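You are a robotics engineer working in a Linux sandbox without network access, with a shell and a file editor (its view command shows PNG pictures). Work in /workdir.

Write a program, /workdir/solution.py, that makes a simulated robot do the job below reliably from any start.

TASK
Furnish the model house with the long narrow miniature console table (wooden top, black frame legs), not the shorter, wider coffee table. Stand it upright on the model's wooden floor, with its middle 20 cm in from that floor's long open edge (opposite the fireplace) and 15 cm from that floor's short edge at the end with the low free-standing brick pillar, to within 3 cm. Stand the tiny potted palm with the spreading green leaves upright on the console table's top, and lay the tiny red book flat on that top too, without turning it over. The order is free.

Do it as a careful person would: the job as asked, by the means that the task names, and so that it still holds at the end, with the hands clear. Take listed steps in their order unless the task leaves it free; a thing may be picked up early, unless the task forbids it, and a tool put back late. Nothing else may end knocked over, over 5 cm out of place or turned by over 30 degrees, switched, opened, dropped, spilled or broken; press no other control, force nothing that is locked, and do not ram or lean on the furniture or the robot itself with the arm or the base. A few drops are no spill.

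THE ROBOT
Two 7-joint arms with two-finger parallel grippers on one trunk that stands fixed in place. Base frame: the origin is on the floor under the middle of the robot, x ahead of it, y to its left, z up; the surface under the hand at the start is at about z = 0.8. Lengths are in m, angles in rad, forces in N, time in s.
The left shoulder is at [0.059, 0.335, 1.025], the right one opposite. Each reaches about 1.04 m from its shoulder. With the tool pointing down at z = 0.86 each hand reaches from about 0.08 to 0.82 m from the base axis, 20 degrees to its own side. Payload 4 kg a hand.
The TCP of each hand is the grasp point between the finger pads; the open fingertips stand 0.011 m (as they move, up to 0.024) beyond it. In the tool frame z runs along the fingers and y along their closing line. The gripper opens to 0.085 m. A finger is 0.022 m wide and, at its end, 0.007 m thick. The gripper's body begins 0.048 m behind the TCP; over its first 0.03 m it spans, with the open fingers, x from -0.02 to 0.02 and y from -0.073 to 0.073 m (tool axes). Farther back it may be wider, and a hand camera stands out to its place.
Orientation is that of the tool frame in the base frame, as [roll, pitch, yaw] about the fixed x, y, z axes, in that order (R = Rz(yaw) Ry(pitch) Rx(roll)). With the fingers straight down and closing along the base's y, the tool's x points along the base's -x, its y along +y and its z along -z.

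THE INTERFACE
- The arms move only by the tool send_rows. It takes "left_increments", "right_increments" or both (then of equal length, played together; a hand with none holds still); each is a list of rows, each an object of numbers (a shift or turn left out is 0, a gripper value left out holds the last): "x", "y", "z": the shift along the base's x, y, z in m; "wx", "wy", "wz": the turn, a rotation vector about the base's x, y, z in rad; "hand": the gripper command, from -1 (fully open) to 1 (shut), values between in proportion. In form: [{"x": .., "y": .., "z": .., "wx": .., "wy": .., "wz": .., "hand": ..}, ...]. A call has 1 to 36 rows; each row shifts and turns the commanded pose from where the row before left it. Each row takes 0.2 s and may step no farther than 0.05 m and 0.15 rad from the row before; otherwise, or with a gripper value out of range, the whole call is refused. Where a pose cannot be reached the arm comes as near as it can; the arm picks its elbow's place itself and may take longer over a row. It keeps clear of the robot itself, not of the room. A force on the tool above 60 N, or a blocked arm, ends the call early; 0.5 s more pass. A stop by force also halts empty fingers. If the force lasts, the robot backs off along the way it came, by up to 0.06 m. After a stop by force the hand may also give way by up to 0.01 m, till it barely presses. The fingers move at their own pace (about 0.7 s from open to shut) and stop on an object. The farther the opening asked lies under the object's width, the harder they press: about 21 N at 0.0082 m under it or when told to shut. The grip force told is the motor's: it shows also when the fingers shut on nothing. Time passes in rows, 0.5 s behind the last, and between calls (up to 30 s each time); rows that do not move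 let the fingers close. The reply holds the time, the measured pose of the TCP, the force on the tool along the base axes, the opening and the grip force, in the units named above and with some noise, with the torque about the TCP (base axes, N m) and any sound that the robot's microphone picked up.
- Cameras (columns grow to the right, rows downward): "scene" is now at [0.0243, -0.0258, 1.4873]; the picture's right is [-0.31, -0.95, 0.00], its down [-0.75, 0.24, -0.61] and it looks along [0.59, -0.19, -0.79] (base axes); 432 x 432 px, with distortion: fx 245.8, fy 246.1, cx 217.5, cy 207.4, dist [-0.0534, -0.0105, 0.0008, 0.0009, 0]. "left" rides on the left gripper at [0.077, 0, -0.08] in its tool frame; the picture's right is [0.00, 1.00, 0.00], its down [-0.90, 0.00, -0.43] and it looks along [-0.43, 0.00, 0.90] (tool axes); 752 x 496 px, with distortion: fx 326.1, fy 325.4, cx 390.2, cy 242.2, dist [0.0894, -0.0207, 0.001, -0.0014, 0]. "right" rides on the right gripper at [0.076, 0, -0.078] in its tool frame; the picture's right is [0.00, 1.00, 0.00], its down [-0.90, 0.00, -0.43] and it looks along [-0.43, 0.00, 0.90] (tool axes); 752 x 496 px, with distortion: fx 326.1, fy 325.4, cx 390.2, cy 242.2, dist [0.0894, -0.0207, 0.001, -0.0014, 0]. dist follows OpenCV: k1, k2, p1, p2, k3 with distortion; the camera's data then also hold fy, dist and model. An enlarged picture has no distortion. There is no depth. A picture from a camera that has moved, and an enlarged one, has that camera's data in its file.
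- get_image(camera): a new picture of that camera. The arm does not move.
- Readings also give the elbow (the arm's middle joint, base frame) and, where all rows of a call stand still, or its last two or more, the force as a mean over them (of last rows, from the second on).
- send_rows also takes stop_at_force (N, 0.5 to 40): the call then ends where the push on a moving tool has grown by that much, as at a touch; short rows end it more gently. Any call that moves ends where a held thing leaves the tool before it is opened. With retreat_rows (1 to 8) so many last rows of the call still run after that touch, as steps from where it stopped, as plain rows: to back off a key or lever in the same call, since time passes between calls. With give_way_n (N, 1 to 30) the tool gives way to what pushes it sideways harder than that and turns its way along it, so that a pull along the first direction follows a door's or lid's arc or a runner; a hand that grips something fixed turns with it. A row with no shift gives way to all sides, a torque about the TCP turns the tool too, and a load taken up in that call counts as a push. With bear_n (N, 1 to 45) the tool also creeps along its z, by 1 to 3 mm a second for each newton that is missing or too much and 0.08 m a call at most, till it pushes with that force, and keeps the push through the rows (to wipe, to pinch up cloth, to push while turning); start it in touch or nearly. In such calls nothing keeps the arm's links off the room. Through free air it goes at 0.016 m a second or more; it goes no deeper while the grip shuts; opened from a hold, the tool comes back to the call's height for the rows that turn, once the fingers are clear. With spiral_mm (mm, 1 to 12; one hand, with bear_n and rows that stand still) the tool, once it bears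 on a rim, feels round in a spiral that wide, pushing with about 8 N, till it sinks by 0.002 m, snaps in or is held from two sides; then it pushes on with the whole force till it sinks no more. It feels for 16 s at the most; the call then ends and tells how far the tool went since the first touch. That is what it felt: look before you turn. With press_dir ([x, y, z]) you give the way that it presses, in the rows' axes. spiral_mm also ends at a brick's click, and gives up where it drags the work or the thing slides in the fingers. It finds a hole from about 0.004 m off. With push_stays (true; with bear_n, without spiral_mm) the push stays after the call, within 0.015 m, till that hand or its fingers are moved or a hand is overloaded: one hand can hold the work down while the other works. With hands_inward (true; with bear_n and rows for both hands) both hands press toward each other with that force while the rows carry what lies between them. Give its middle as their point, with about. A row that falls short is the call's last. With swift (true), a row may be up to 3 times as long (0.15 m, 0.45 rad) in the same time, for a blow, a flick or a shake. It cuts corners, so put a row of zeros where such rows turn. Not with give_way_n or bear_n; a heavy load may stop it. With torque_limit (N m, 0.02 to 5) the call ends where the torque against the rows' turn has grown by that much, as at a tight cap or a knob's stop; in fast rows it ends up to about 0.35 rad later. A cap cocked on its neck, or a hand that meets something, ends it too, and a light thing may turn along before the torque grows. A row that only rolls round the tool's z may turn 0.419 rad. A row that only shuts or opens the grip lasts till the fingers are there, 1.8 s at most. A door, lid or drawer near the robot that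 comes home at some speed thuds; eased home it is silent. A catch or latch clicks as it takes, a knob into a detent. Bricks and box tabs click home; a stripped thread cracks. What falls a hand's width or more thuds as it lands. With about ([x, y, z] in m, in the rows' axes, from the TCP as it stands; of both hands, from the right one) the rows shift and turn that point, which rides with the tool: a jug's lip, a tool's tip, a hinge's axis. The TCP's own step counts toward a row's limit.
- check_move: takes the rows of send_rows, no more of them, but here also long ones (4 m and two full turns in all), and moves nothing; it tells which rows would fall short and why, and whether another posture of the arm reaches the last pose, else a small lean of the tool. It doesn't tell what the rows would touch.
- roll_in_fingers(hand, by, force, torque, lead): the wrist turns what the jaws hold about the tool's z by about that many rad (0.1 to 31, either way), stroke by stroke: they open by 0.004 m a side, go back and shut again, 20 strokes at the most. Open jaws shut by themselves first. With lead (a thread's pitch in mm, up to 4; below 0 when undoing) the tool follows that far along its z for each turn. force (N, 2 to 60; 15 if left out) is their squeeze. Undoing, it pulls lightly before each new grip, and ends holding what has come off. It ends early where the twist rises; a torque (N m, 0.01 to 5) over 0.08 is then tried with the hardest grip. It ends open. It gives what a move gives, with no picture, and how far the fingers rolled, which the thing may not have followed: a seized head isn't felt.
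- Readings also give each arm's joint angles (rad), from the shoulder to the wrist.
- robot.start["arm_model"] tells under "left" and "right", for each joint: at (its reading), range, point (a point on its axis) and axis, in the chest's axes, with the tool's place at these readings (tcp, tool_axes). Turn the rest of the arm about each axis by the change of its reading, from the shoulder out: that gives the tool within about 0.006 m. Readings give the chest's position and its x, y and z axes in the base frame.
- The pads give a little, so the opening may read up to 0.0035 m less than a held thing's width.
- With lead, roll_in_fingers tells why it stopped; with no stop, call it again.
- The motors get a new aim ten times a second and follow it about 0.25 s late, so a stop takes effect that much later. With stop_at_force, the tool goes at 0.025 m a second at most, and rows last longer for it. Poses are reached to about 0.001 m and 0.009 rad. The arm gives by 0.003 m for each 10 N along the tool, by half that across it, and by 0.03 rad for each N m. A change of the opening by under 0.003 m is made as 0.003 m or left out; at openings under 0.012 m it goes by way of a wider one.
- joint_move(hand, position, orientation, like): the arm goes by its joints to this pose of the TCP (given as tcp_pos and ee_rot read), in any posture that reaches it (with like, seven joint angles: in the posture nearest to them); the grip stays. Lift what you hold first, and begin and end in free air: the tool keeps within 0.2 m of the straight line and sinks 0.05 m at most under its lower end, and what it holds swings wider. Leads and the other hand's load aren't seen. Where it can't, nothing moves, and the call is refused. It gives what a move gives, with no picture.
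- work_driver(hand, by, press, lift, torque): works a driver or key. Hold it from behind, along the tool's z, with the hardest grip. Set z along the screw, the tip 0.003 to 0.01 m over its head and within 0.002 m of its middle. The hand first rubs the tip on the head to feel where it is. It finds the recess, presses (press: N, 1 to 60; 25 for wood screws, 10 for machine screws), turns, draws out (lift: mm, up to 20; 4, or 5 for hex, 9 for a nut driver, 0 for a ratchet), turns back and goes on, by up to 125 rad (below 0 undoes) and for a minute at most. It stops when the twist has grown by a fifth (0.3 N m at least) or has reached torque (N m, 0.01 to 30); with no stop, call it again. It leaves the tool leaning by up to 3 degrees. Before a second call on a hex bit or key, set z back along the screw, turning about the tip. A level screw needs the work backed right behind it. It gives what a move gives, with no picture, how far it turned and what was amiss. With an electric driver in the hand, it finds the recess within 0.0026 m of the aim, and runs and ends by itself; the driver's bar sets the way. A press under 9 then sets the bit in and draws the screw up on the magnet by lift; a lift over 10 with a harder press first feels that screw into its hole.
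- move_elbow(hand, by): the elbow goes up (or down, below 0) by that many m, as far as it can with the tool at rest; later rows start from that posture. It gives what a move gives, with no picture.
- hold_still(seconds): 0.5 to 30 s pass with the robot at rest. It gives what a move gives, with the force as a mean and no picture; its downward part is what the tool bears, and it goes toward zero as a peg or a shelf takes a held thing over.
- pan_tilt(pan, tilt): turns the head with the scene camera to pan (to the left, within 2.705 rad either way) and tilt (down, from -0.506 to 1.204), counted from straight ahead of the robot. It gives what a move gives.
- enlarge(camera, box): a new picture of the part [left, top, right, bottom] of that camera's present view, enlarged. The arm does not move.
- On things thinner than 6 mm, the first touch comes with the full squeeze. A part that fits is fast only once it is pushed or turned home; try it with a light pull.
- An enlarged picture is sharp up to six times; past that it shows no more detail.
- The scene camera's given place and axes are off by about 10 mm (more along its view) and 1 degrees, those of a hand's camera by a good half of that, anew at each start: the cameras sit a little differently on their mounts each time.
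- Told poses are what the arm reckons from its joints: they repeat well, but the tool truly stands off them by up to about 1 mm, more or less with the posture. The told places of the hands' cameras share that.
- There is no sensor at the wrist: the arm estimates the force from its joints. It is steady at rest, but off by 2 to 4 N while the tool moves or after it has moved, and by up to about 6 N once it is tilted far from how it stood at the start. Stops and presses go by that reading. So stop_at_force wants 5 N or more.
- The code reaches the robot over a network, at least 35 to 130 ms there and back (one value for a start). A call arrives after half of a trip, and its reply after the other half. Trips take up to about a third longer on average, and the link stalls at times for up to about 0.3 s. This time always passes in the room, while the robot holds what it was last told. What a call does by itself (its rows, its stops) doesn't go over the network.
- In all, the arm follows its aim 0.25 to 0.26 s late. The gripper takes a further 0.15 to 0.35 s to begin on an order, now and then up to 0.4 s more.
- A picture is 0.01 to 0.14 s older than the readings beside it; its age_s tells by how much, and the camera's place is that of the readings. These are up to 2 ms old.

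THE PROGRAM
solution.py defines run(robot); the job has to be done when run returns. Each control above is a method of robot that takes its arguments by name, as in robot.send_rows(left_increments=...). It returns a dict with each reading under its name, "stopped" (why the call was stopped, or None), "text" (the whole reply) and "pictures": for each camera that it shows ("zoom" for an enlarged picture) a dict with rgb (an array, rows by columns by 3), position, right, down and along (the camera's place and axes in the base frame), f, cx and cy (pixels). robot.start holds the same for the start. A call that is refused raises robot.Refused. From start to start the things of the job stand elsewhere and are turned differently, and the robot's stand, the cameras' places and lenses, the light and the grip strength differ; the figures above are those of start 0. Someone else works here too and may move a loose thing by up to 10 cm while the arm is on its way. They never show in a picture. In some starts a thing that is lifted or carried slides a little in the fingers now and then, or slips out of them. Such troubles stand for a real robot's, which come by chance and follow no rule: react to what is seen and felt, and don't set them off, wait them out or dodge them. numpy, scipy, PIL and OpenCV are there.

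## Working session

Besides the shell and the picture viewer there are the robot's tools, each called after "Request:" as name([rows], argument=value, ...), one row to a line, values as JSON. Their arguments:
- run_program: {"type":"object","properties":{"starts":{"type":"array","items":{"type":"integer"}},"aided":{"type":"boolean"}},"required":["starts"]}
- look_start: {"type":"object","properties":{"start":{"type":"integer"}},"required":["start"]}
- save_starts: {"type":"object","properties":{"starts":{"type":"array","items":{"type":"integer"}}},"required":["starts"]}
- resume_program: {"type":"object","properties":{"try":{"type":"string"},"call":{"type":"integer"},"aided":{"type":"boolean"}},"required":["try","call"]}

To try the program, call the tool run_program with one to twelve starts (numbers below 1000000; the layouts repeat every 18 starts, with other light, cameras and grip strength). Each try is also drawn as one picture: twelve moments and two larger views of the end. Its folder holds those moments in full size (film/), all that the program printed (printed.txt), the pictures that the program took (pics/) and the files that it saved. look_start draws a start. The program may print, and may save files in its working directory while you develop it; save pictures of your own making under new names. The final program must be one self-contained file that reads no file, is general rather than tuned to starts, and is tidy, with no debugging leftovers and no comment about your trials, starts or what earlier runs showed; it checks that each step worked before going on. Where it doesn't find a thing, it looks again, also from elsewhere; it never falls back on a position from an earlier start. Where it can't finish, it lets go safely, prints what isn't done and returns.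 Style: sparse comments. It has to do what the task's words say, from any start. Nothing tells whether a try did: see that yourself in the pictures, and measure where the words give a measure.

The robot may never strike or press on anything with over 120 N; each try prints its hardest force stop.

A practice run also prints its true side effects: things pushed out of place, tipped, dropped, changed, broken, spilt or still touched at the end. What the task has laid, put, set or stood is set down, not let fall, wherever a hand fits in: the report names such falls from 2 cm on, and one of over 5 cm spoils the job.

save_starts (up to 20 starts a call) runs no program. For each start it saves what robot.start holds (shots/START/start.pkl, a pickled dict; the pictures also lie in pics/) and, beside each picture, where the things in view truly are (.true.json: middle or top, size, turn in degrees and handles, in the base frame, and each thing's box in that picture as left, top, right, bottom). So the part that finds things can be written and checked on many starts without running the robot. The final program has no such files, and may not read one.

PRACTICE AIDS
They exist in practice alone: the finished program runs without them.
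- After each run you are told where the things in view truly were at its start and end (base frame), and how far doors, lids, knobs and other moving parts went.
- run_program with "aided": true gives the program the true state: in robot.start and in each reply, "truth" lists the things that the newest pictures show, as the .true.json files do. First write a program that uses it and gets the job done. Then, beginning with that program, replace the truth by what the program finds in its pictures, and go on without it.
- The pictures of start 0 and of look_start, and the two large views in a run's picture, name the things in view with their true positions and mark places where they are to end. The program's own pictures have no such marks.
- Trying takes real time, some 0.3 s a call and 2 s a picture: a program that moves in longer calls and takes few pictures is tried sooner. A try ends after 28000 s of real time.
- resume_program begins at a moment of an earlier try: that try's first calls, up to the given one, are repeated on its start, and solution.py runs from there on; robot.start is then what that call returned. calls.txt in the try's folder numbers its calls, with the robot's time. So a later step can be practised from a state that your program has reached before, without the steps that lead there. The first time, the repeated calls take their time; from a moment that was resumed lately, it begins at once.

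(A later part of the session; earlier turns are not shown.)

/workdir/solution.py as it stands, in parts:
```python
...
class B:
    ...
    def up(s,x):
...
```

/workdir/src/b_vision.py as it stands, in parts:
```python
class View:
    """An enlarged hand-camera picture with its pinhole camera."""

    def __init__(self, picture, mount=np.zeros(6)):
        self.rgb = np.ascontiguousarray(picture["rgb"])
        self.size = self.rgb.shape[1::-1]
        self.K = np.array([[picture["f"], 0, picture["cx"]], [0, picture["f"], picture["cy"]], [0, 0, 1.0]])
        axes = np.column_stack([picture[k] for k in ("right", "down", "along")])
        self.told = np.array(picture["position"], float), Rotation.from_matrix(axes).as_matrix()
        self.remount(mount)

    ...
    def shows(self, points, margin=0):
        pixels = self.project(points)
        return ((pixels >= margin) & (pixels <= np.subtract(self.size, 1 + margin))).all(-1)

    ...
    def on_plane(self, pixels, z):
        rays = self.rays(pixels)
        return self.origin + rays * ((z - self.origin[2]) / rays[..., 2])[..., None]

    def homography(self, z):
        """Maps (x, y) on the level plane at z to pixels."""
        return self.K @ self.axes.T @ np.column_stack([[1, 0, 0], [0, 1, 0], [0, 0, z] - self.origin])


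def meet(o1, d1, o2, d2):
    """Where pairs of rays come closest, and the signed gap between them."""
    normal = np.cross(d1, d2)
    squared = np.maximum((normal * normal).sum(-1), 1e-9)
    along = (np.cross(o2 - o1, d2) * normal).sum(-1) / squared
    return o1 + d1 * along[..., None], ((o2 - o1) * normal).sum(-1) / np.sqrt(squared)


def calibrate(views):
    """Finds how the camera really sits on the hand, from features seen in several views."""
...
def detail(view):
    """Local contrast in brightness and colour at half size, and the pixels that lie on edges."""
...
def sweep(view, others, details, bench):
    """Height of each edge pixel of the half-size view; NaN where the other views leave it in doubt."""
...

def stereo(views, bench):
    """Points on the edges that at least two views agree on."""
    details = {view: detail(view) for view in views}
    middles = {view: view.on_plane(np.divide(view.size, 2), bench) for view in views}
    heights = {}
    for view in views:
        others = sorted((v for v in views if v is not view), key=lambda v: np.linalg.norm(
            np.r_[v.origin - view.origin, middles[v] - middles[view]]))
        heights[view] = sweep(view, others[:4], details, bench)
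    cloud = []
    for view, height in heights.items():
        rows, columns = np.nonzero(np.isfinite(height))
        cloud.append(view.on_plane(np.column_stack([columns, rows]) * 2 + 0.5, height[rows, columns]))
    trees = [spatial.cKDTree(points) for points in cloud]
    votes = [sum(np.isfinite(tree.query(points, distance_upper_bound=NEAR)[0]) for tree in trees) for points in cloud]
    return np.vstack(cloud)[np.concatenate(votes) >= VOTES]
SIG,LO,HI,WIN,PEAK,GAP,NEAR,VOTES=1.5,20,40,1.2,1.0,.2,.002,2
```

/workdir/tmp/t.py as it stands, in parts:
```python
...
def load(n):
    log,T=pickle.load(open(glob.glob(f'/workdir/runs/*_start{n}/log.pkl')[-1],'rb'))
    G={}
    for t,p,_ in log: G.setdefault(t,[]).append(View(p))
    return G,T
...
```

View /workdir/tmp/v.png

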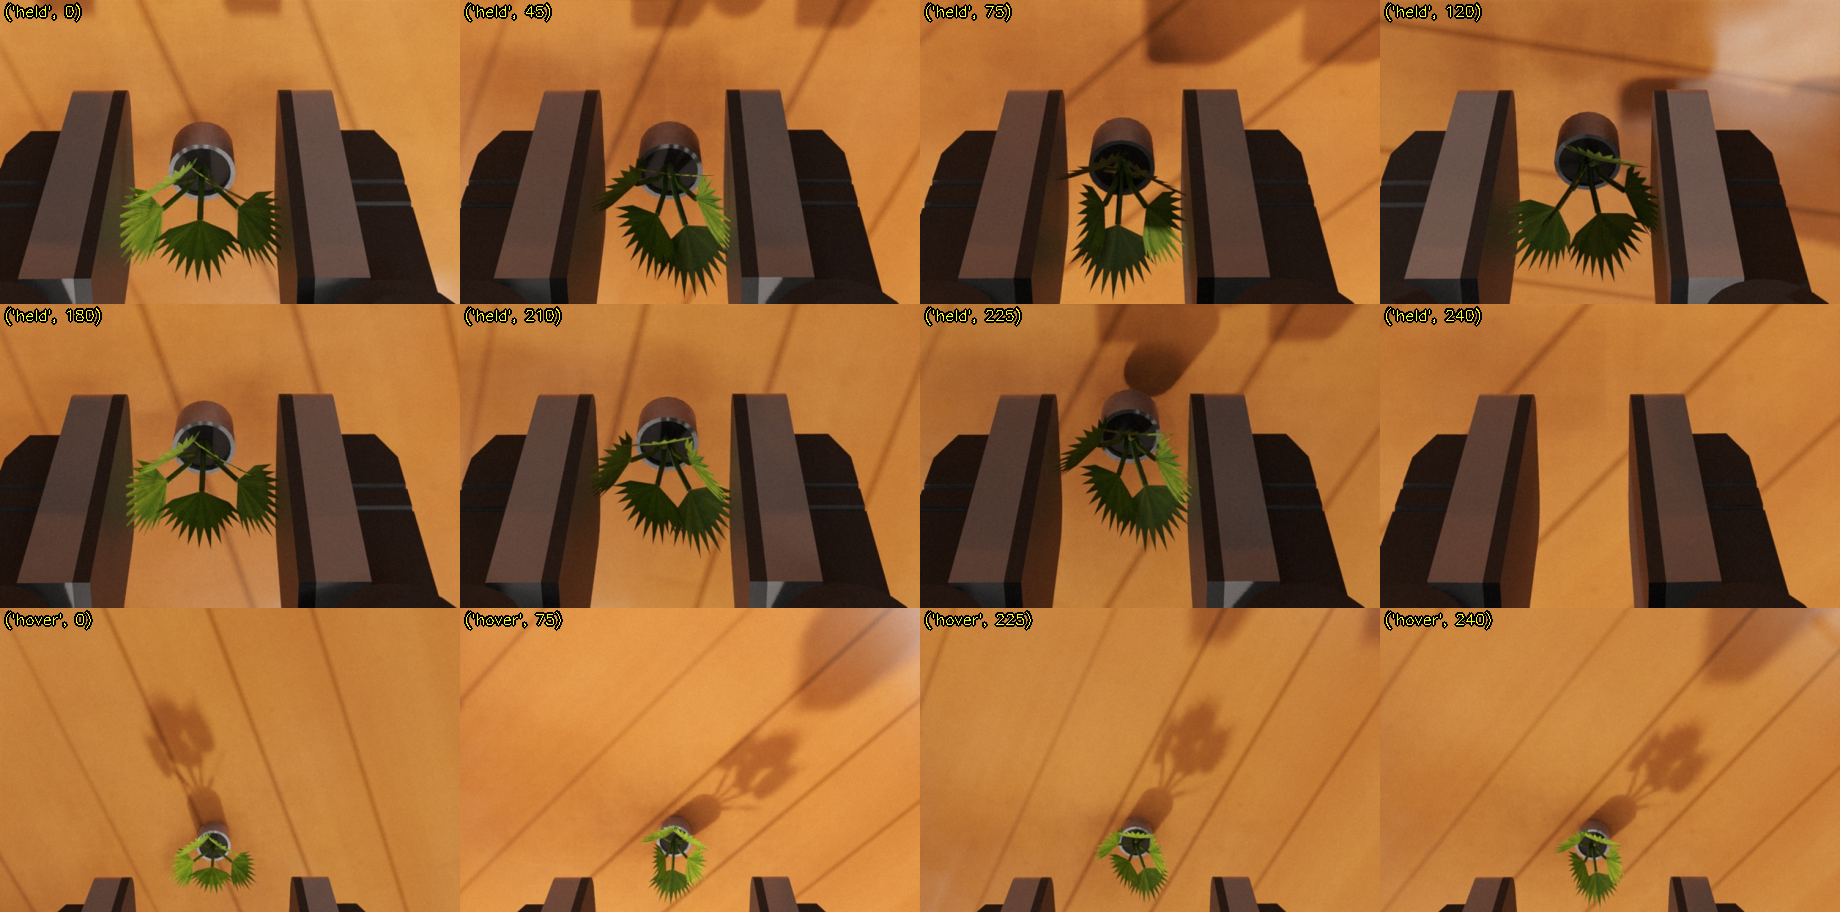

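```bash
cd /workdir; python3 - <<'E'
import pickle,numpy as np
s=pickle.load(open('shots/0/start.pkl','rb'))
print([j['range'] for j in s['arm_model']['left']['joints']] if 'joints' in s['arm_model']['left'] else s['arm_model']['left'])
for n in range(0,18,3):
    s=pickle.load(open(f'shots/{n}/start.pkl','rb')); p=s['pictures']['left']; print(p['rgb'].shape,p['f'],p['cx'],p['cy'],np.round(p['dist'][:2],3), s['left_tcp_pos'],s['right_tcp_pos'])
E
cat > src/a_head.py <<'E'
"""Furnish the model house: console table on its floor, red book and potted palm on the table's top."""
import itertools
from dataclasses import dataclass

import cv2
import numpy as np
from scipy import ndimage, optimize, sparse, spatial
from scipy.spatial.transform import Rotation

TABLE, BOOK, PALM = "console table", "red book", "potted palm"
SIZE = {TABLE: np.array([0.122, 0.023, 0.037]),
        BOOK: np.array([0.016, 0.012, 0.0035]),
        PALM: np.array([0.021, 0.017, 0.021])}
FROM_LONG_EDGE, FROM_SHORT_EDGE = 0.20, 0.15
FLOOR_THICKNESS = 0.012
BENCH_GUESS = 0.8

SHOULDER = np.array([0.059, 0.335, 1.025])
WRIST_TO_TCP, TCP_TO_TIPS, WRIST_REACH = 0.3095, 0.024, 0.727
FULL_OPENING = 0.085
CAMERA = np.array([0.077, 0, -0.08])
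UP = np.array([0, 0, 1.0])

# Camera x, y and the tool's heading and tilt.
SURVEY = [(0.53, 0.16, 1.4, 0.1), (0.60, 0.205, 1.4, 0.1), (0.53, 0.25, 1.4, 0.1), (0.60, 0.295, 1.4, 0.1),
          (0.53, 0.34, 1.4, 0.1), (0.62, 0.15, 0.0, 0.3), (0.60, 0.13, -1.4, 0.3), (0.53, 0.095, -1.4, 0.3),
          (0.60, 0.05, -1.4, 0.3), (0.64, -0.01, -1.4, 0.3), (0.60, -0.07, -1.4, 0.3), (0.53, 0.0, -1.4, 0.3),
          (0.52, -0.08, -1.4, 0.3), (0.45, -0.05, -1.4, 0.2), (0.44, 0.03, -1.4, 0.2), (0.46, 0.10, -1.4, 0.1)]


class Setback(Exception):
    """A step did not work out; the job goes on from a fresh look."""


def yawed(angle):
    return Rotation.from_euler("z", angle).as_matrix()


def tool_axes(angles):
    """Fingers down, camera toward the heading; a positive tilt leans the wrist away from the camera."""
    heading, tilt, roll = angles
    return Rotation.from_euler("ZYX", [heading, -tilt, roll]).as_matrix() * [1, -1, -1]


def wrap(angle, period=2 * np.pi):
    return (angle + period / 2) % period - period / 2


def azimuth(point):
    return np.arctan2(point[1] - SHOULDER[1], point[0] - SHOULDER[0])


def tool_angles(axes, point):
    """Inverse of tool_axes, with the heading inside the last joint's range at that point."""
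    heading, pitch, roll = Rotation.from_matrix(axes * [1, -1, -1]).as_euler("ZYX")
    return np.array([azimuth(point) + wrap(heading - azimuth(point)), -pitch, roll])
E
python3 - <<'E'
s=open('/workdir/src/b_vision.py').read()
s=s[:s.index('def stereo(')]
s=s.replace('SIG)','1.5)').replace('LO, HI','20, 40').replace('WIN','1.2').replace('PEAK','1.0').replace('GAP','0.2')
s=s.replace('''    def __init__(self, picture, mount=np.zeros(6)):
        self.rgb = np.ascontiguousarray(picture["rgb"])
''','''    def __init__(self, picture, mount):
        self.rgb = np.ascontiguousarray(picture["rgb"])
''')
s=s.replace('''        return self.K @ self.axes.T @ np.column_stack([[1, 0, 0], [0, 1, 0], [0, 0, z] - self.origin])
''','''        return self.K @ self.axes.T @ np.column_stack([[1, 0, 0], [0, 1, 0], [0, 0, z] - self.origin])

    def chroma(self):
        """Log ratios of red to green and of green to blue."""
        logs = np.log(cv2.GaussianBlur(self.rgb, (0, 0), 0.8).astype(np.float32) + 12)
        return logs[..., :2] - logs[..., 1:]

    def masks(self, tint):
        """Crimson and leaf-green pixels, judged against the bench's tint."""
        red, yellow = np.moveaxis(self.chroma() - tint, -1, 0)
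        return {BOOK: (red > 0.3) & (red - yellow > 0.48), PALM: (red < -0.17) & (yellow > 0.3)}
''')
s+='''class Scan:
    """Points on the edges that at least two views agree on, and those among them that are red or green."""

    def __init__(self, views, bench, tint):
        self.views, self.tint = views, tint
        details = {view: detail(view) for view in views}
        middles = {view: view.on_plane(np.divide(view.size, 2), bench) for view in views}
        clouds, marks = [], {BOOK: [], PALM: []}
        for view in views:
            others = sorted((v for v in views if v is not view), key=lambda v: np.linalg.norm(
                np.r_[v.origin - view.origin, middles[v] - middles[view]]))
            height = sweep(view, others[:4], details, bench)
            rows, columns = np.nonzero(np.isfinite(height))
            clouds.append(view.on_plane(np.column_stack([columns, rows]) * 2 + 0.5, height[rows, columns]))
            for name, mask in view.masks(tint).items():
                marks[name].append(ndimage.maximum_filter(mask, 4)[rows * 2 + 1, columns * 2 + 1])
        points = np.vstack(clouds)
        votes = sum(spatial.cKDTree(cloud).query(points, distance_upper_bound=0.002)[0] < 1 for cloud in clouds)
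        agreed = points[votes >= 2]
        dense = spatial.cKDTree(agreed).query(agreed, [9], distance_upper_bound=0.004)[0][:, 0] < 1
        self.points = agreed[dense]
        self.coloured = {name: self.points[np.concatenate(mark)[votes >= 2][dense]] for name, mark in marks.items()}

    def covers(self, points):
        return sum(view.shows(points, 12) for view in self.views) >= min(4, len(self.views))
'''
open('/workdir/src/b_vision.py','w').write(s)
E
cat > src/e_arm.py <<'E'


class Arm:
    """The left arm with its gripper and camera."""

    def __init__(self, robot):
        self.robot, self.reading = robot, robot.start
        self.lens = robot.start["pictures"]["left"]
        self.mount = np.zeros(6)

    @property
    def tcp(self):
        return np.array(self.reading["left_tcp_pos"])

    @property
    def axes(self):
        return Rotation.from_euler("xyz", self.reading["left_ee_rot"]).as_matrix()

    @property
    def angles(self):
        return tool_angles(self.axes, self.tcp)

    @property
    def width(self):
        return self.reading["left_width"]

    def send(self, side, poses, **options):
        """Plays the poses, one a row, and lets the arm settle. Tells why it stopped early, if it did."""
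        here = self.reading[side + "_tcp_pos"], Rotation.from_euler("xyz", self.reading[side + "_ee_rot"]).as_matrix()
        rows = [dict(zip(("x", "y", "z", "wx", "wy", "wz"),
                         np.r_[b[0] - a[0], Rotation.from_matrix(b[1] @ a[1].T).as_rotvec()].tolist()))
                for a, b in zip([here] + poses, poses + poses[-1:] * 2)]
        rows.append({"x": 0.0})
        for first in range(0, len(rows), 36):
            self.reading = self.robot.send_rows(**{side + "_increments": rows[first:first + 36]}, **options)
            if self.reading["stopped"]:
                return self.reading["stopped"]
        return None

    def play(self, waypoints, step, **options):
        poses, last = [], np.r_[self.tcp, self.angles]
        for position, angles in waypoints:
            goal = np.r_[position, angles]
            count = max(np.linalg.norm(goal[:3] - last[:3]) / step, np.abs(goal[3:] - last[3:]).sum() / 0.13, 1)
            poses += [(p[:3], tool_axes(p[3:])) for p in np.linspace(last, goal, int(np.ceil(count)) + 1)[1:]]
            last = goal
        return self.send("left", poses, **options)

    def follow(self, waypoints, step=0.04, **options):
        stopped = self.play(waypoints, step, **options)
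        if stopped or np.linalg.norm(self.tcp - waypoints[-1][0]) > 0.006:
            raise Setback(f"the hand did not get there: {stopped or 'out of reach'}")

    def touch_down(self, depth):
        """Creeps down; true if something held the hand up."""
        return bool(self.play([(self.tcp - depth * UP, self.angles)], 0.001, stop_at_force=5))

    def set_opening(self, opening):
        command = float(np.clip(1 - 2 * opening / FULL_OPENING, -1, 1))
        self.reading = self.robot.send_rows(left_increments=[{"hand": command}])
        self.asked = opening

    def look(self, target=None, span=None, over_fingers=True):
        """Enlarges a span around the target, or else all that the open fingers leave free."""
        f, cx, cy = (self.lens[k] for k in ("f", "cx", "cy"))
        rows, columns = self.lens["rgb"].shape[:2]
        lowest = cy + 0.18 * f if over_fingers else rows
        u, v, half = cx, 0, lowest / 2 * columns / rows
        if target is not None:
            x, y, z = (target - self.tcp) @ self.axes - CAMERA
            depth = 0.903 * z - 0.43 * x
            u, v = cx + f * y / depth, cy - f * (0.903 * x + 0.43 * z) / depth
            half = min(half, f * span / 2 / depth)
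        tall = half * rows / columns
        u, v = np.clip(u, half, columns - half), np.clip(v, tall, lowest - tall)
        reply = self.robot.enlarge(camera="left", box=[round(k) for k in (u - half, v - tall, u + half, v + tall)])
        return View(reply["pictures"]["zoom"], self.mount)

    def get_ready(self):
        """Folds the right arm up out of the way and gives the left one a posture with room in every joint."""
        shoulder = SHOULDER * [1, -1, 1]
        position = np.array(self.reading["right_tcp_pos"])
        bearing = np.arctan2(*(position - shoulder)[1::-1])
        start = Rotation.from_euler("xyz", self.reading["right_ee_rot"]).as_matrix()
        poses, last = [], np.r_[position, bearing, 0]

        def axes(turn, pitch):
            return Rotation.from_euler("ZY", [turn, -pitch]).as_matrix() @ yawed(-bearing) @ start

        for turn, pitch, wrist in ((bearing, 0.9, [0.3, 0, 0.5]), (-0.3, 1.2, [0.18, 0, 0.55])):
            goal = np.r_[shoulder + yawed(turn) @ wrist + WRIST_TO_TCP * axes(turn, pitch)[:, 2], turn, pitch]
            poses += [(p[:3], axes(*p[3:])) for p in np.linspace(last, goal, 19)[1:]]
            last = goal
        self.send("right", poses)
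        self.reading = self.robot.joint_move(
            hand="left", position=[0.5, 0.15, 1.08], like=[0.3, 0.45, 0, 1.45, 0, 1.25, 0],
            orientation=Rotation.from_matrix(tool_axes([0, 0.25, 0])).as_euler("xyz").tolist())
E
sed -i 's/for a, b in zip(\[here\] + poses, poses + poses\[-1:\] \* 2)\]/for a, b in zip([here] + poses, poses + poses[-1:])]/' src/e_arm.py
cat src/a_head.py src/b_vision.py src/e_arm.py > solution.py; cat >> solution.py <<'E'
import pickle
def run(robot):
    log=[]; truth={}
    class W:
        start=robot.start; Refused=robot.Refused
        def __getattr__(s,k):
            def f(**kw):
                x=getattr(robot,k)(**kw)
                for t in x.get('truth',[]) or []:
                    n=t['name']
                    if n in truth and 'centre' in t and np.abs(np.subtract(truth[n]['centre'],t['centre'])).max()>.002: n+=str(t['centre'])
                    truth[n]=t
                if k=='enlarge': log.append((tag,x['pictures']['zoom'],None))
                return x
            return f
    for t in robot.start['truth']: truth.setdefault(t['name'],t)
    arm=Arm(W()); arm.get_ready(); tag='global'
    for x,y,h,t in SURVEY:
        arm.follow([(np.array([x,y,1.15])-tool_axes([h,t,0])@CAMERA,[h,t,0])]); arm.look()
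    pickle.dump((log,truth),open('log.pkl','wb'))
E
```

```text
{'at': [-0.11833, 0.33231, -0.42394, 1.48667, 0.13718, 1.3542, 2.82569], 'range': [[-3.05433, 3.05433], [-2.19911, 2.19911], [-3.05433, 3.05433], [0.03491, 2.53073], [-3.05433, 3.05433], [-2.04204, 2.04204], [-3.05433, 3.05433]], 'point': [[0.06, 0.33, -0.1284], [0.0594, 0.3353, 0.0], [0.1268, 0.3498, 0.1989], [0.1931, 0.3518, 0.3986], [0.3848, 0.2827, 0.3543], [0.4831, 0.2505, 0.3313], [0.4827, 0.2503, 0.1638]], 'axis': [[0.0, 0.0, -1.0], [-0.1181, 0.993, 0.0], [0.3239, 0.0385, 0.9453], [0.2786, 0.951, -0.1342], [0.9282, -0.3025, -0.2168], [0.3097, 0.9508, -0.0007], [-0.002, -0.0001, -1.0]], 'slides': [False, False, False, False, False, False, False], 'tcp': [0.4824, 0.2503, 0.0218], 'tool_axes': [[-1.0, -0.001, 0.002], [-0.001, 1.0, -0.0001], [-0.002, -0.0001, -1.0]]}
(496, 752, 3) 326.1 390.2 242.2 [ 0.089 -0.021] [0.4824, 0.2501, 1.0466] [0.4395, -0.1329, 1.0924]
(496, 752, 3) 326.1 390.2 242.2 [ 0.089 -0.021] [0.4166, 0.1948, 1.0811] [0.4311, -0.1615, 1.1208]
(496, 752, 3) 326.1 390.2 242.2 [ 0.089 -0.021] [0.4082, 0.2125, 1.0825] [0.4463, -0.1092, 1.0665]
(496, 752, 3) 326.1 390.2 242.2 [ 0.089 -0.021] [0.4612, 0.2872, 1.0308] [0.4535, -0.0758, 1.0625]
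(496, 752, 3) 326.1 390.2 242.2 [ 0.089 -0.021] [0.5596, 0.4359, 1.0231] [0.4497, -0.0957, 1.0833]
(496, 752, 3) 326.1 390.2 242.2 [ 0.089 -0.021] [0.4935, 0.2277, 1.0526] [0.4241, -0.1775, 1.1186]
```

Request:
run_program(starts=[46,48,50,52,53,54], aided=true)

```text
start 46: the program ran to its end; ended at 49 s after 35 calls; force stops 0; side effects: none; picture: runs/010_start46/film.png
truly, at the start (base frame, m): miniature console table middle [0.581, 0.063, 0.818], turned 92.0 degrees; model right room floor top [0.485, -0.1, 0.812], turned 90.0 degrees; miniature potted palm middle [0.641, 0.248, 0.811], turned 46.0 degrees; miniature console top top [0.581, 0.063, 0.837], turned 92.0 degrees; miniature book middle [0.588, 0.253, 0.802], turned -72.0 degrees; miniature box tree middle [0.353, -0.263, 0.928], turned 90.0 degrees; resin armchair print middle [0.465, 0.361, 0.822], turned -180.0 degrees; keep box lid middle [0.294, 0.25, 0.858], turned to -0.0 degrees (shut 0.0, open 105.0); steel drip tray middle [0.465, 0.396, 0.806], turned 90.0 degrees; resin footstool print middle [0.465, 0.436, 0.815], turned -180.0 degrees; floor veneer strip middle [0.43, 0.257, 0.801], turned -178.0 degrees; curing box door middle [0.44, 0.596, 0.952], turned to 0.0 degrees (shut 0.0, open 115.0); floor veneer strip middle [0.43, 0.225, 0.801], turned -180.0 degrees; soft dusting brush middle [0.575, 0.296, 0.805], turned 179.0 degrees; miniature floor lamp middle [0.545, 0.2, 0.841], turned 90.0 degrees; sanding block middle [0.29, 0.385, 0.815], turned -180.0 degrees
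truly, at the end (base frame, m): miniature console table middle [0.581, 0.063, 0.818], turned 92.0 degrees; model right room floor top [0.485, -0.1, 0.812], turned 90.0 degrees; miniature potted palm middle [0.641, 0.248, 0.811], turned 46.0 degrees; miniature console top top [0.581, 0.063, 0.837], turned 92.0 degrees; miniature book middle [0.588, 0.253, 0.802], turned -72.0 degrees; miniature armchair middle [0.47, 0.145, 0.818], turned 170.0 degrees; miniature floor lamp middle [0.545, 0.2, 0.841], turned 90.0 degrees; keep box lid middle [0.294, 0.25, 0.858], turned to -0.0 degrees (shut 0.0, open 105.0); miniature armchair middle [0.475, 0.065, 0.818], turned -175.0 degrees; floor veneer strip middle [0.43, 0.225, 0.801], turned -180.0 degrees; floor veneer strip middle [0.43, 0.257, 0.801], turned -178.0 degrees; miniature lamp switch middle [0.558, 0.198, 0.803], slid to 0.0 (shut 0.0, open 0.004); miniature coffee table middle [0.59, 0.115, 0.81], turned 87.0 degrees; miniature rug middle [0.326, 0.088, 0.801], its own corners [[0.396, 0.033, 0.801], [0.397, 0.132, 0.801], [0.258, 0.14, 0.801], [0.257, 0.042, 0.801]], 100% lying open; wooden keep box middle [0.29, 0.25, 0.827], turned 90.0 degrees; miniature vase middle [0.615, 0.17, 0.808], turned 90.0 degrees
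truly, parts that move: keep box lid turns from 0 (shut) to 105 (open) degrees: -0 at the start, -0 to -0 on the way, -0 at the end; curing box door turns from 0 (shut) to 115 (open) degrees: 0 at the start, 0 to 0 on the way, 0 at the end; miniature lamp switch slides from 0 (shut) to 4 (open) mm: 0 at the start, 0 to 0 on the way, 0 at the end

start 48: the program ran to its end; ended at 49 s after 35 calls; force stops 0; side effects: none; picture: runs/010_start48/film.png
truly, at the start (base frame, m): miniature console table middle [0.557, 0.085, 0.818], turned 92.0 degrees; model right room floor top [0.435, -0.05, 0.812], turned 90.0 degrees; miniature potted palm middle [0.706, 0.181, 0.811], turned -168.0 degrees; miniature console top top [0.557, 0.085, 0.837], turned 92.0 degrees; miniature book middle [0.394, 0.253, 0.802], turned -104.0 degrees; miniature armchair middle [0.42, 0.195, 0.818], turned 170.0 degrees; miniature floor lamp middle [0.495, 0.25, 0.841], turned 90.0 degrees; miniature grey sofa middle [0.456, -0.205, 0.832], turned 94.0 degrees; keep box lid middle [0.244, 0.3, 0.858], turned to -0.0 degrees (shut 0.0, open 105.0); miniature armchair middle [0.425, 0.115, 0.818], turned -175.0 degrees; floor veneer strip middle [0.38, 0.275, 0.801], turned -180.0 degrees; floor veneer strip middle [0.38, 0.307, 0.801], turned -178.0 degrees; miniature log middle [0.313, -0.22, 0.844], turned 90.0 degrees; model house middle [0.45, -0.31, 1.006], turned 90.0 degrees; miniature log middle [0.311, -0.228, 0.847], turned 90.0 degrees; miniature coffee table middle [0.54, 0.165, 0.81], turned 87.0 degrees
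truly, at the end (base frame, m): miniature console table middle [0.557, 0.085, 0.818], turned 92.0 degrees; model right room floor top [0.435, -0.05, 0.812], turned 90.0 degrees; miniature potted palm middle [0.706, 0.181, 0.811], turned -168.0 degrees; miniature console top top [0.557, 0.085, 0.837], turned 92.0 degrees; miniature book middle [0.394, 0.253, 0.802], turned -104.0 degrees; miniature armchair middle [0.42, 0.195, 0.818], turned 170.0 degrees; miniature floor lamp middle [0.495, 0.25, 0.841], turned 90.0 degrees; miniature armchair middle [0.425, 0.115, 0.818], turned -175.0 degrees; miniature coffee table middle [0.54, 0.165, 0.81], turned 87.0 degrees; miniature lamp switch middle [0.507, 0.248, 0.803], slid to 0.0 (shut 0.0, open 0.004); miniature vase middle [0.565, 0.22, 0.808], turned 90.0 degrees; floor veneer strip middle [0.38, 0.275, 0.801], turned -180.0 degrees; miniature fruit bowl middle [0.565, 0.255, 0.804], turned 90.0 degrees; floor veneer strip middle [0.38, 0.307, 0.801], turned -178.0 degrees; miniature rug middle [0.276, 0.138, 0.801], its own corners [[0.346, 0.084, 0.801], [0.346, 0.182, 0.801], [0.208, 0.19, 0.801], [0.207, 0.092, 0.801]], 100% lying open; miniature book middle [0.614, 0.237, 0.802], turned 100.0 degrees
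truly, parts that move: keep box lid turns from 0 (shut) to 105 (open) degrees: -0 at the start, -0 to -0 on the way, -0 at the end; miniature lamp switch slides from 0 (shut) to 4 (open) mm: 0 at the start, 0 to 0 on the way, 0 at the end

start 50: the program ran to its end; ended at 50 s after 35 calls; force stops 0; side effects: none; picture: runs/010_start50/film.png
truly, at the start (base frame, m): miniature console table middle [0.595, -0.02, 0.818], turned 92.0 degrees; model right room floor top [0.485, -0.15, 0.812], turned 90.0 degrees; miniature potted palm middle [0.699, 0.128, 0.811], turned 124.0 degrees; miniature console top top [0.595, -0.02, 0.837], turned 92.0 degrees; miniature book middle [0.557, 0.019, 0.802], turned -38.0 degrees; miniature grey sofa middle [0.507, -0.305, 0.832], turned 94.0 degrees; miniature floor lamp middle [0.545, 0.15, 0.841], turned 90.0 degrees; model house middle [0.5, -0.41, 1.006], turned 90.0 degrees; miniature log middle [0.363, -0.32, 0.844], turned 90.0 degrees; miniature log middle [0.362, -0.328, 0.847], turned 90.0 degrees; miniature log middle [0.361, -0.335, 0.844], turned 90.0 degrees; miniature log middle [0.363, -0.334, 0.835], turned 90.0 degrees; soft dusting brush middle [0.575, 0.246, 0.805], turned 179.0 degrees; resin armchair print middle [0.465, 0.311, 0.822], turned -180.0 degrees; floor veneer strip middle [0.43, 0.207, 0.801], turned -178.0 degrees; floor veneer strip middle [0.43, 0.175, 0.801], turned -180.0 degrees
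truly, at the end (base frame, m): miniature console table middle [0.595, -0.02, 0.818], turned 92.0 degrees; model right room floor top [0.485, -0.15, 0.812], turned 90.0 degrees; miniature potted palm middle [0.699, 0.128, 0.811], turned 124.0 degrees; miniature console top top [0.595, -0.02, 0.837], turned 92.0 degrees; miniature book middle [0.557, 0.019, 0.802], turned -38.0 degrees; miniature floor lamp middle [0.545, 0.15, 0.841], turned 90.0 degrees; keep box lid middle [0.294, 0.2, 0.858], turned to -0.0 degrees (shut 0.0, open 105.0); miniature armchair middle [0.47, 0.095, 0.818], turned 170.0 degrees; floor veneer strip middle [0.43, 0.175, 0.801], turned -180.0 degrees; floor veneer strip middle [0.43, 0.207, 0.801], turned -178.0 degrees; miniature lamp switch middle [0.557, 0.148, 0.803], slid to 0.0 (shut 0.0, open 0.004); resin armchair print middle [0.465, 0.311, 0.822], turned -180.0 degrees; soft dusting brush middle [0.575, 0.246, 0.805], turned 179.0 degrees; miniature armchair middle [0.475, 0.015, 0.818], turned -175.0 degrees; wooden keep box middle [0.29, 0.2, 0.827], turned 90.0 degrees; miniature coffee table middle [0.59, 0.065, 0.81], turned 87.0 degrees
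truly, parts that move: keep box lid turns from 0 (shut) to 105 (open) degrees: -0 at the start, -0 to -0 on the way, -0 at the end; miniature lamp switch slides from 0 (shut) to 4 (open) mm: 0 at the start, 0 to 0 on the way, 0 at the end; curing box door turns from 0 (shut) to 115 (open) degrees: 0 at the start, 0 to 0 on the way, 0 at the end

start 52: the program ran to its end; ended at 49 s after 35 calls; force stops 0; side effects: none; picture: runs/010_start52/film.png
truly, at the start (base frame, m): miniature console table middle [0.541, 0.248, 0.818], turned 92.0 degrees; model right room floor top [0.435, -0.1, 0.812], turned 90.0 degrees; miniature potted palm middle [0.619, 0.059, 0.811], turned 58.0 degrees; miniature console top top [0.541, 0.248, 0.837], turned 92.0 degrees; miniature book middle [0.617, 0.023, 0.802], turned -91.0 degrees; miniature floor lamp middle [0.495, 0.2, 0.841], turned 90.0 degrees; soft dusting brush middle [0.525, 0.296, 0.805], turned 179.0 degrees; miniature lamp switch middle [0.508, 0.198, 0.803], slid to 0.0 (shut 0.0, open 0.004); resin armchair print middle [0.415, 0.361, 0.822], turned -180.0 degrees; miniature fruit bowl middle [0.565, 0.205, 0.804], turned 90.0 degrees; miniature armchair middle [0.42, 0.145, 0.818], turned 170.0 degrees; floor veneer strip middle [0.38, 0.257, 0.801], turned -178.0 degrees; floor veneer strip middle [0.38, 0.225, 0.801], turned -180.0 degrees; miniature vase middle [0.565, 0.17, 0.808], turned 90.0 degrees; miniature coffee table middle [0.54, 0.115, 0.81], turned 87.0 degrees; miniature book middle [0.62, 0.214, 0.802], turned 125.0 degrees
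truly, at the end (base frame, m): miniature console table middle [0.541, 0.248, 0.818], turned 92.0 degrees; model right room floor top [0.435, -0.1, 0.812], turned 90.0 degrees; miniature potted palm middle [0.619, 0.059, 0.811], turned 58.0 degrees; miniature console top top [0.541, 0.248, 0.837], turned 92.0 degrees; miniature book middle [0.617, 0.023, 0.802], turned -91.0 degrees; miniature floor lamp middle [0.495, 0.2, 0.841], turned 90.0 degrees; miniature armchair middle [0.42, 0.145, 0.818], turned 170.0 degrees; miniature coffee table middle [0.54, 0.115, 0.81], turned 87.0 degrees; miniature lamp switch middle [0.508, 0.198, 0.803], slid to 0.0 (shut 0.0, open 0.004); miniature armchair middle [0.425, 0.065, 0.818], turned -175.0 degrees; floor veneer strip middle [0.38, 0.225, 0.801], turned -180.0 degrees; miniature vase middle [0.565, 0.17, 0.808], turned 90.0 degrees; floor veneer strip middle [0.38, 0.257, 0.801], turned -178.0 degrees; miniature fruit bowl middle [0.565, 0.205, 0.804], turned 90.0 degrees; soft dusting brush middle [0.525, 0.296, 0.805], turned 179.0 degrees; keep box lid middle [0.244, 0.25, 0.858], turned to -0.0 degrees (shut 0.0, open 105.0)
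truly, parts that move: miniature lamp switch slides from 0 (shut) to 4 (open) mm: 0 at the start, 0 to 0 on the way, 0 at the end; keep box lid turns from 0 (shut) to 105 (open) degrees: -0 at the start, -0 to -0 on the way, -0 at the end

start 53: the program ran to its end; ended at 48 s after 35 calls; force stops 0; side effects: none; picture: runs/010_start53/film.png
truly, at the start (base frame, m): miniature console table middle [0.625, -0.02, 0.818], turned 92.0 degrees; model right room floor top [0.485, -0.15, 0.812], turned 90.0 degrees; miniature potted palm middle [0.54, 0.012, 0.811], turned 179.0 degrees; miniature console top top [0.625, -0.02, 0.837], turned 92.0 degrees; miniature book middle [0.645, 0.146, 0.802], turned -13.0 degrees; miniature box tree middle [0.353, -0.313, 0.928], turned 90.0 degrees; keep box lid middle [0.294, 0.2, 0.858], turned to -0.0 degrees (shut 0.0, open 105.0); miniature armchair middle [0.47, 0.095, 0.818], turned 170.0 degrees; miniature floor lamp middle [0.545, 0.15, 0.841], turned 90.0 degrees; floor veneer strip middle [0.43, 0.175, 0.801], turned -180.0 degrees; floor veneer strip middle [0.43, 0.207, 0.801], turned -178.0 degrees; miniature armchair middle [0.475, 0.015, 0.818], turned -175.0 degrees; wooden keep box middle [0.29, 0.2, 0.827], turned 90.0 degrees; miniature grey sofa middle [0.506, -0.305, 0.832], turned 94.0 degrees; resin armchair print middle [0.465, 0.311, 0.822], turned -180.0 degrees; soft dusting brush middle [0.575, 0.246, 0.805], turned 179.0 degrees
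truly, at the end (base frame, m): miniature console table middle [0.625, -0.02, 0.818], turned 92.0 degrees; model right room floor top [0.485, -0.15, 0.812], turned 90.0 degrees; miniature potted palm middle [0.54, 0.012, 0.811], turned 179.0 degrees; miniature console top top [0.625, -0.02, 0.837], turned 92.0 degrees; miniature book middle [0.645, 0.146, 0.802], turned -13.0 degrees; miniature floor lamp middle [0.545, 0.15, 0.841], turned 90.0 degrees; keep box lid middle [0.294, 0.2, 0.858], turned to -0.0 degrees (shut 0.0, open 105.0); miniature armchair middle [0.47, 0.095, 0.818], turned 170.0 degrees; floor veneer strip middle [0.43, 0.175, 0.801], turned -180.0 degrees; floor veneer strip middle [0.43, 0.207, 0.801], turned -178.0 degrees; resin armchair print middle [0.465, 0.311, 0.822], turned -180.0 degrees; miniature lamp switch middle [0.558, 0.148, 0.803], slid to 0.0 (shut 0.0, open 0.004); soft dusting brush middle [0.575, 0.246, 0.805], turned 179.0 degrees; miniature armchair middle [0.475, 0.015, 0.818], turned -175.0 degrees; wooden keep box middle [0.29, 0.2, 0.827], turned 90.0 degrees; miniature coffee table middle [0.59, 0.065, 0.81], turned 87.0 degrees
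truly, parts that move: keep box lid turns from 0 (shut) to 105 (open) degrees: -0 at the start, -0 to -0 on the way, -0 at the end; miniature lamp switch slides from 0 (shut) to 4 (open) mm: 0 at the start, 0 to 0 on the way, 0 at the end; curing box door turns from 0 (shut) to 115 (open) degrees: 0 at the start, 0 to 0 on the way, 0 at the end

start 54: the program ran to its end; ended at 51 s after 35 calls; force stops 0; side effects: none; picture: runs/010_start54/film.png
truly, at the start (base frame, m): miniature console table middle [0.61, 0.0, 0.818], turned 92.0 degrees; model right room floor top [0.485, -0.15, 0.812], turned 90.0 degrees; miniature potted palm middle [0.549, 0.114, 0.811], turned -29.0 degrees; miniature console top top [0.61, 0.0, 0.837], turned 92.0 degrees; miniature book middle [0.461, 0.152, 0.802], turned -50.0 degrees; miniature box tree middle [0.353, -0.313, 0.928], turned 90.0 degrees; keep box lid middle [0.294, 0.2, 0.858], turned to -0.0 degrees (shut 0.0, open 105.0); miniature grey sofa middle [0.507, -0.305, 0.832], turned 94.0 degrees; floor veneer strip middle [0.43, 0.207, 0.801], turned -178.0 degrees; floor veneer strip middle [0.43, 0.175, 0.801], turned -180.0 degrees; miniature floor lamp middle [0.545, 0.15, 0.841], turned 90.0 degrees; miniature armchair middle [0.47, 0.095, 0.818], turned 170.0 degrees; resin armchair print middle [0.465, 0.311, 0.822], turned -180.0 degrees; model house middle [0.5, -0.41, 1.006], turned 90.0 degrees; wooden keep box middle [0.29, 0.2, 0.827], turned 90.0 degrees; miniature armchair middle [0.475, 0.015, 0.818], turned -175.0 degrees
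truly, at the end (base frame, m): miniature console table middle [0.61, 0.0, 0.818], turned 92.0 degrees; model right room floor top [0.485, -0.15, 0.812], turned 90.0 degrees; miniature potted palm middle [0.549, 0.114, 0.811], turned -29.0 degrees; miniature console top top [0.61, 0.0, 0.837], turned 92.0 degrees; miniature book middle [0.461, 0.152, 0.802], turned -50.0 degrees; miniature floor lamp middle [0.545, 0.15, 0.841], turned 90.0 degrees; keep box lid middle [0.294, 0.2, 0.858], turned to -0.0 degrees (shut 0.0, open 105.0); miniature armchair middle [0.47, 0.095, 0.818], turned 170.0 degrees; floor veneer strip middle [0.43, 0.175, 0.801], turned -180.0 degrees; floor veneer strip middle [0.43, 0.207, 0.801], turned -178.0 degrees; resin armchair print middle [0.465, 0.311, 0.822], turned -180.0 degrees; miniature lamp switch middle [0.557, 0.148, 0.803], slid to 0.0 (shut 0.0, open 0.004); soft dusting brush middle [0.575, 0.246, 0.805], turned 179.0 degrees; miniature armchair middle [0.475, 0.015, 0.818], turned -175.0 degrees; wooden keep box middle [0.29, 0.2, 0.827], turned 90.0 degrees; miniature coffee table middle [0.59, 0.065, 0.81], turned 87.0 degrees
truly, parts that move: keep box lid turns from 0 (shut) to 105 (open) degrees: -0 at the start, -0 to -0 on the way, -0 at the end; miniature lamp switch slides from 0 (shut) to 4 (open) mm: 0 at the start, 0 to 0 on the way, 0 at the end; curing box door turns from 0 (shut) to 115 (open) degrees: 0 at the start, 0 to 0 on the way, 0 at the end
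```

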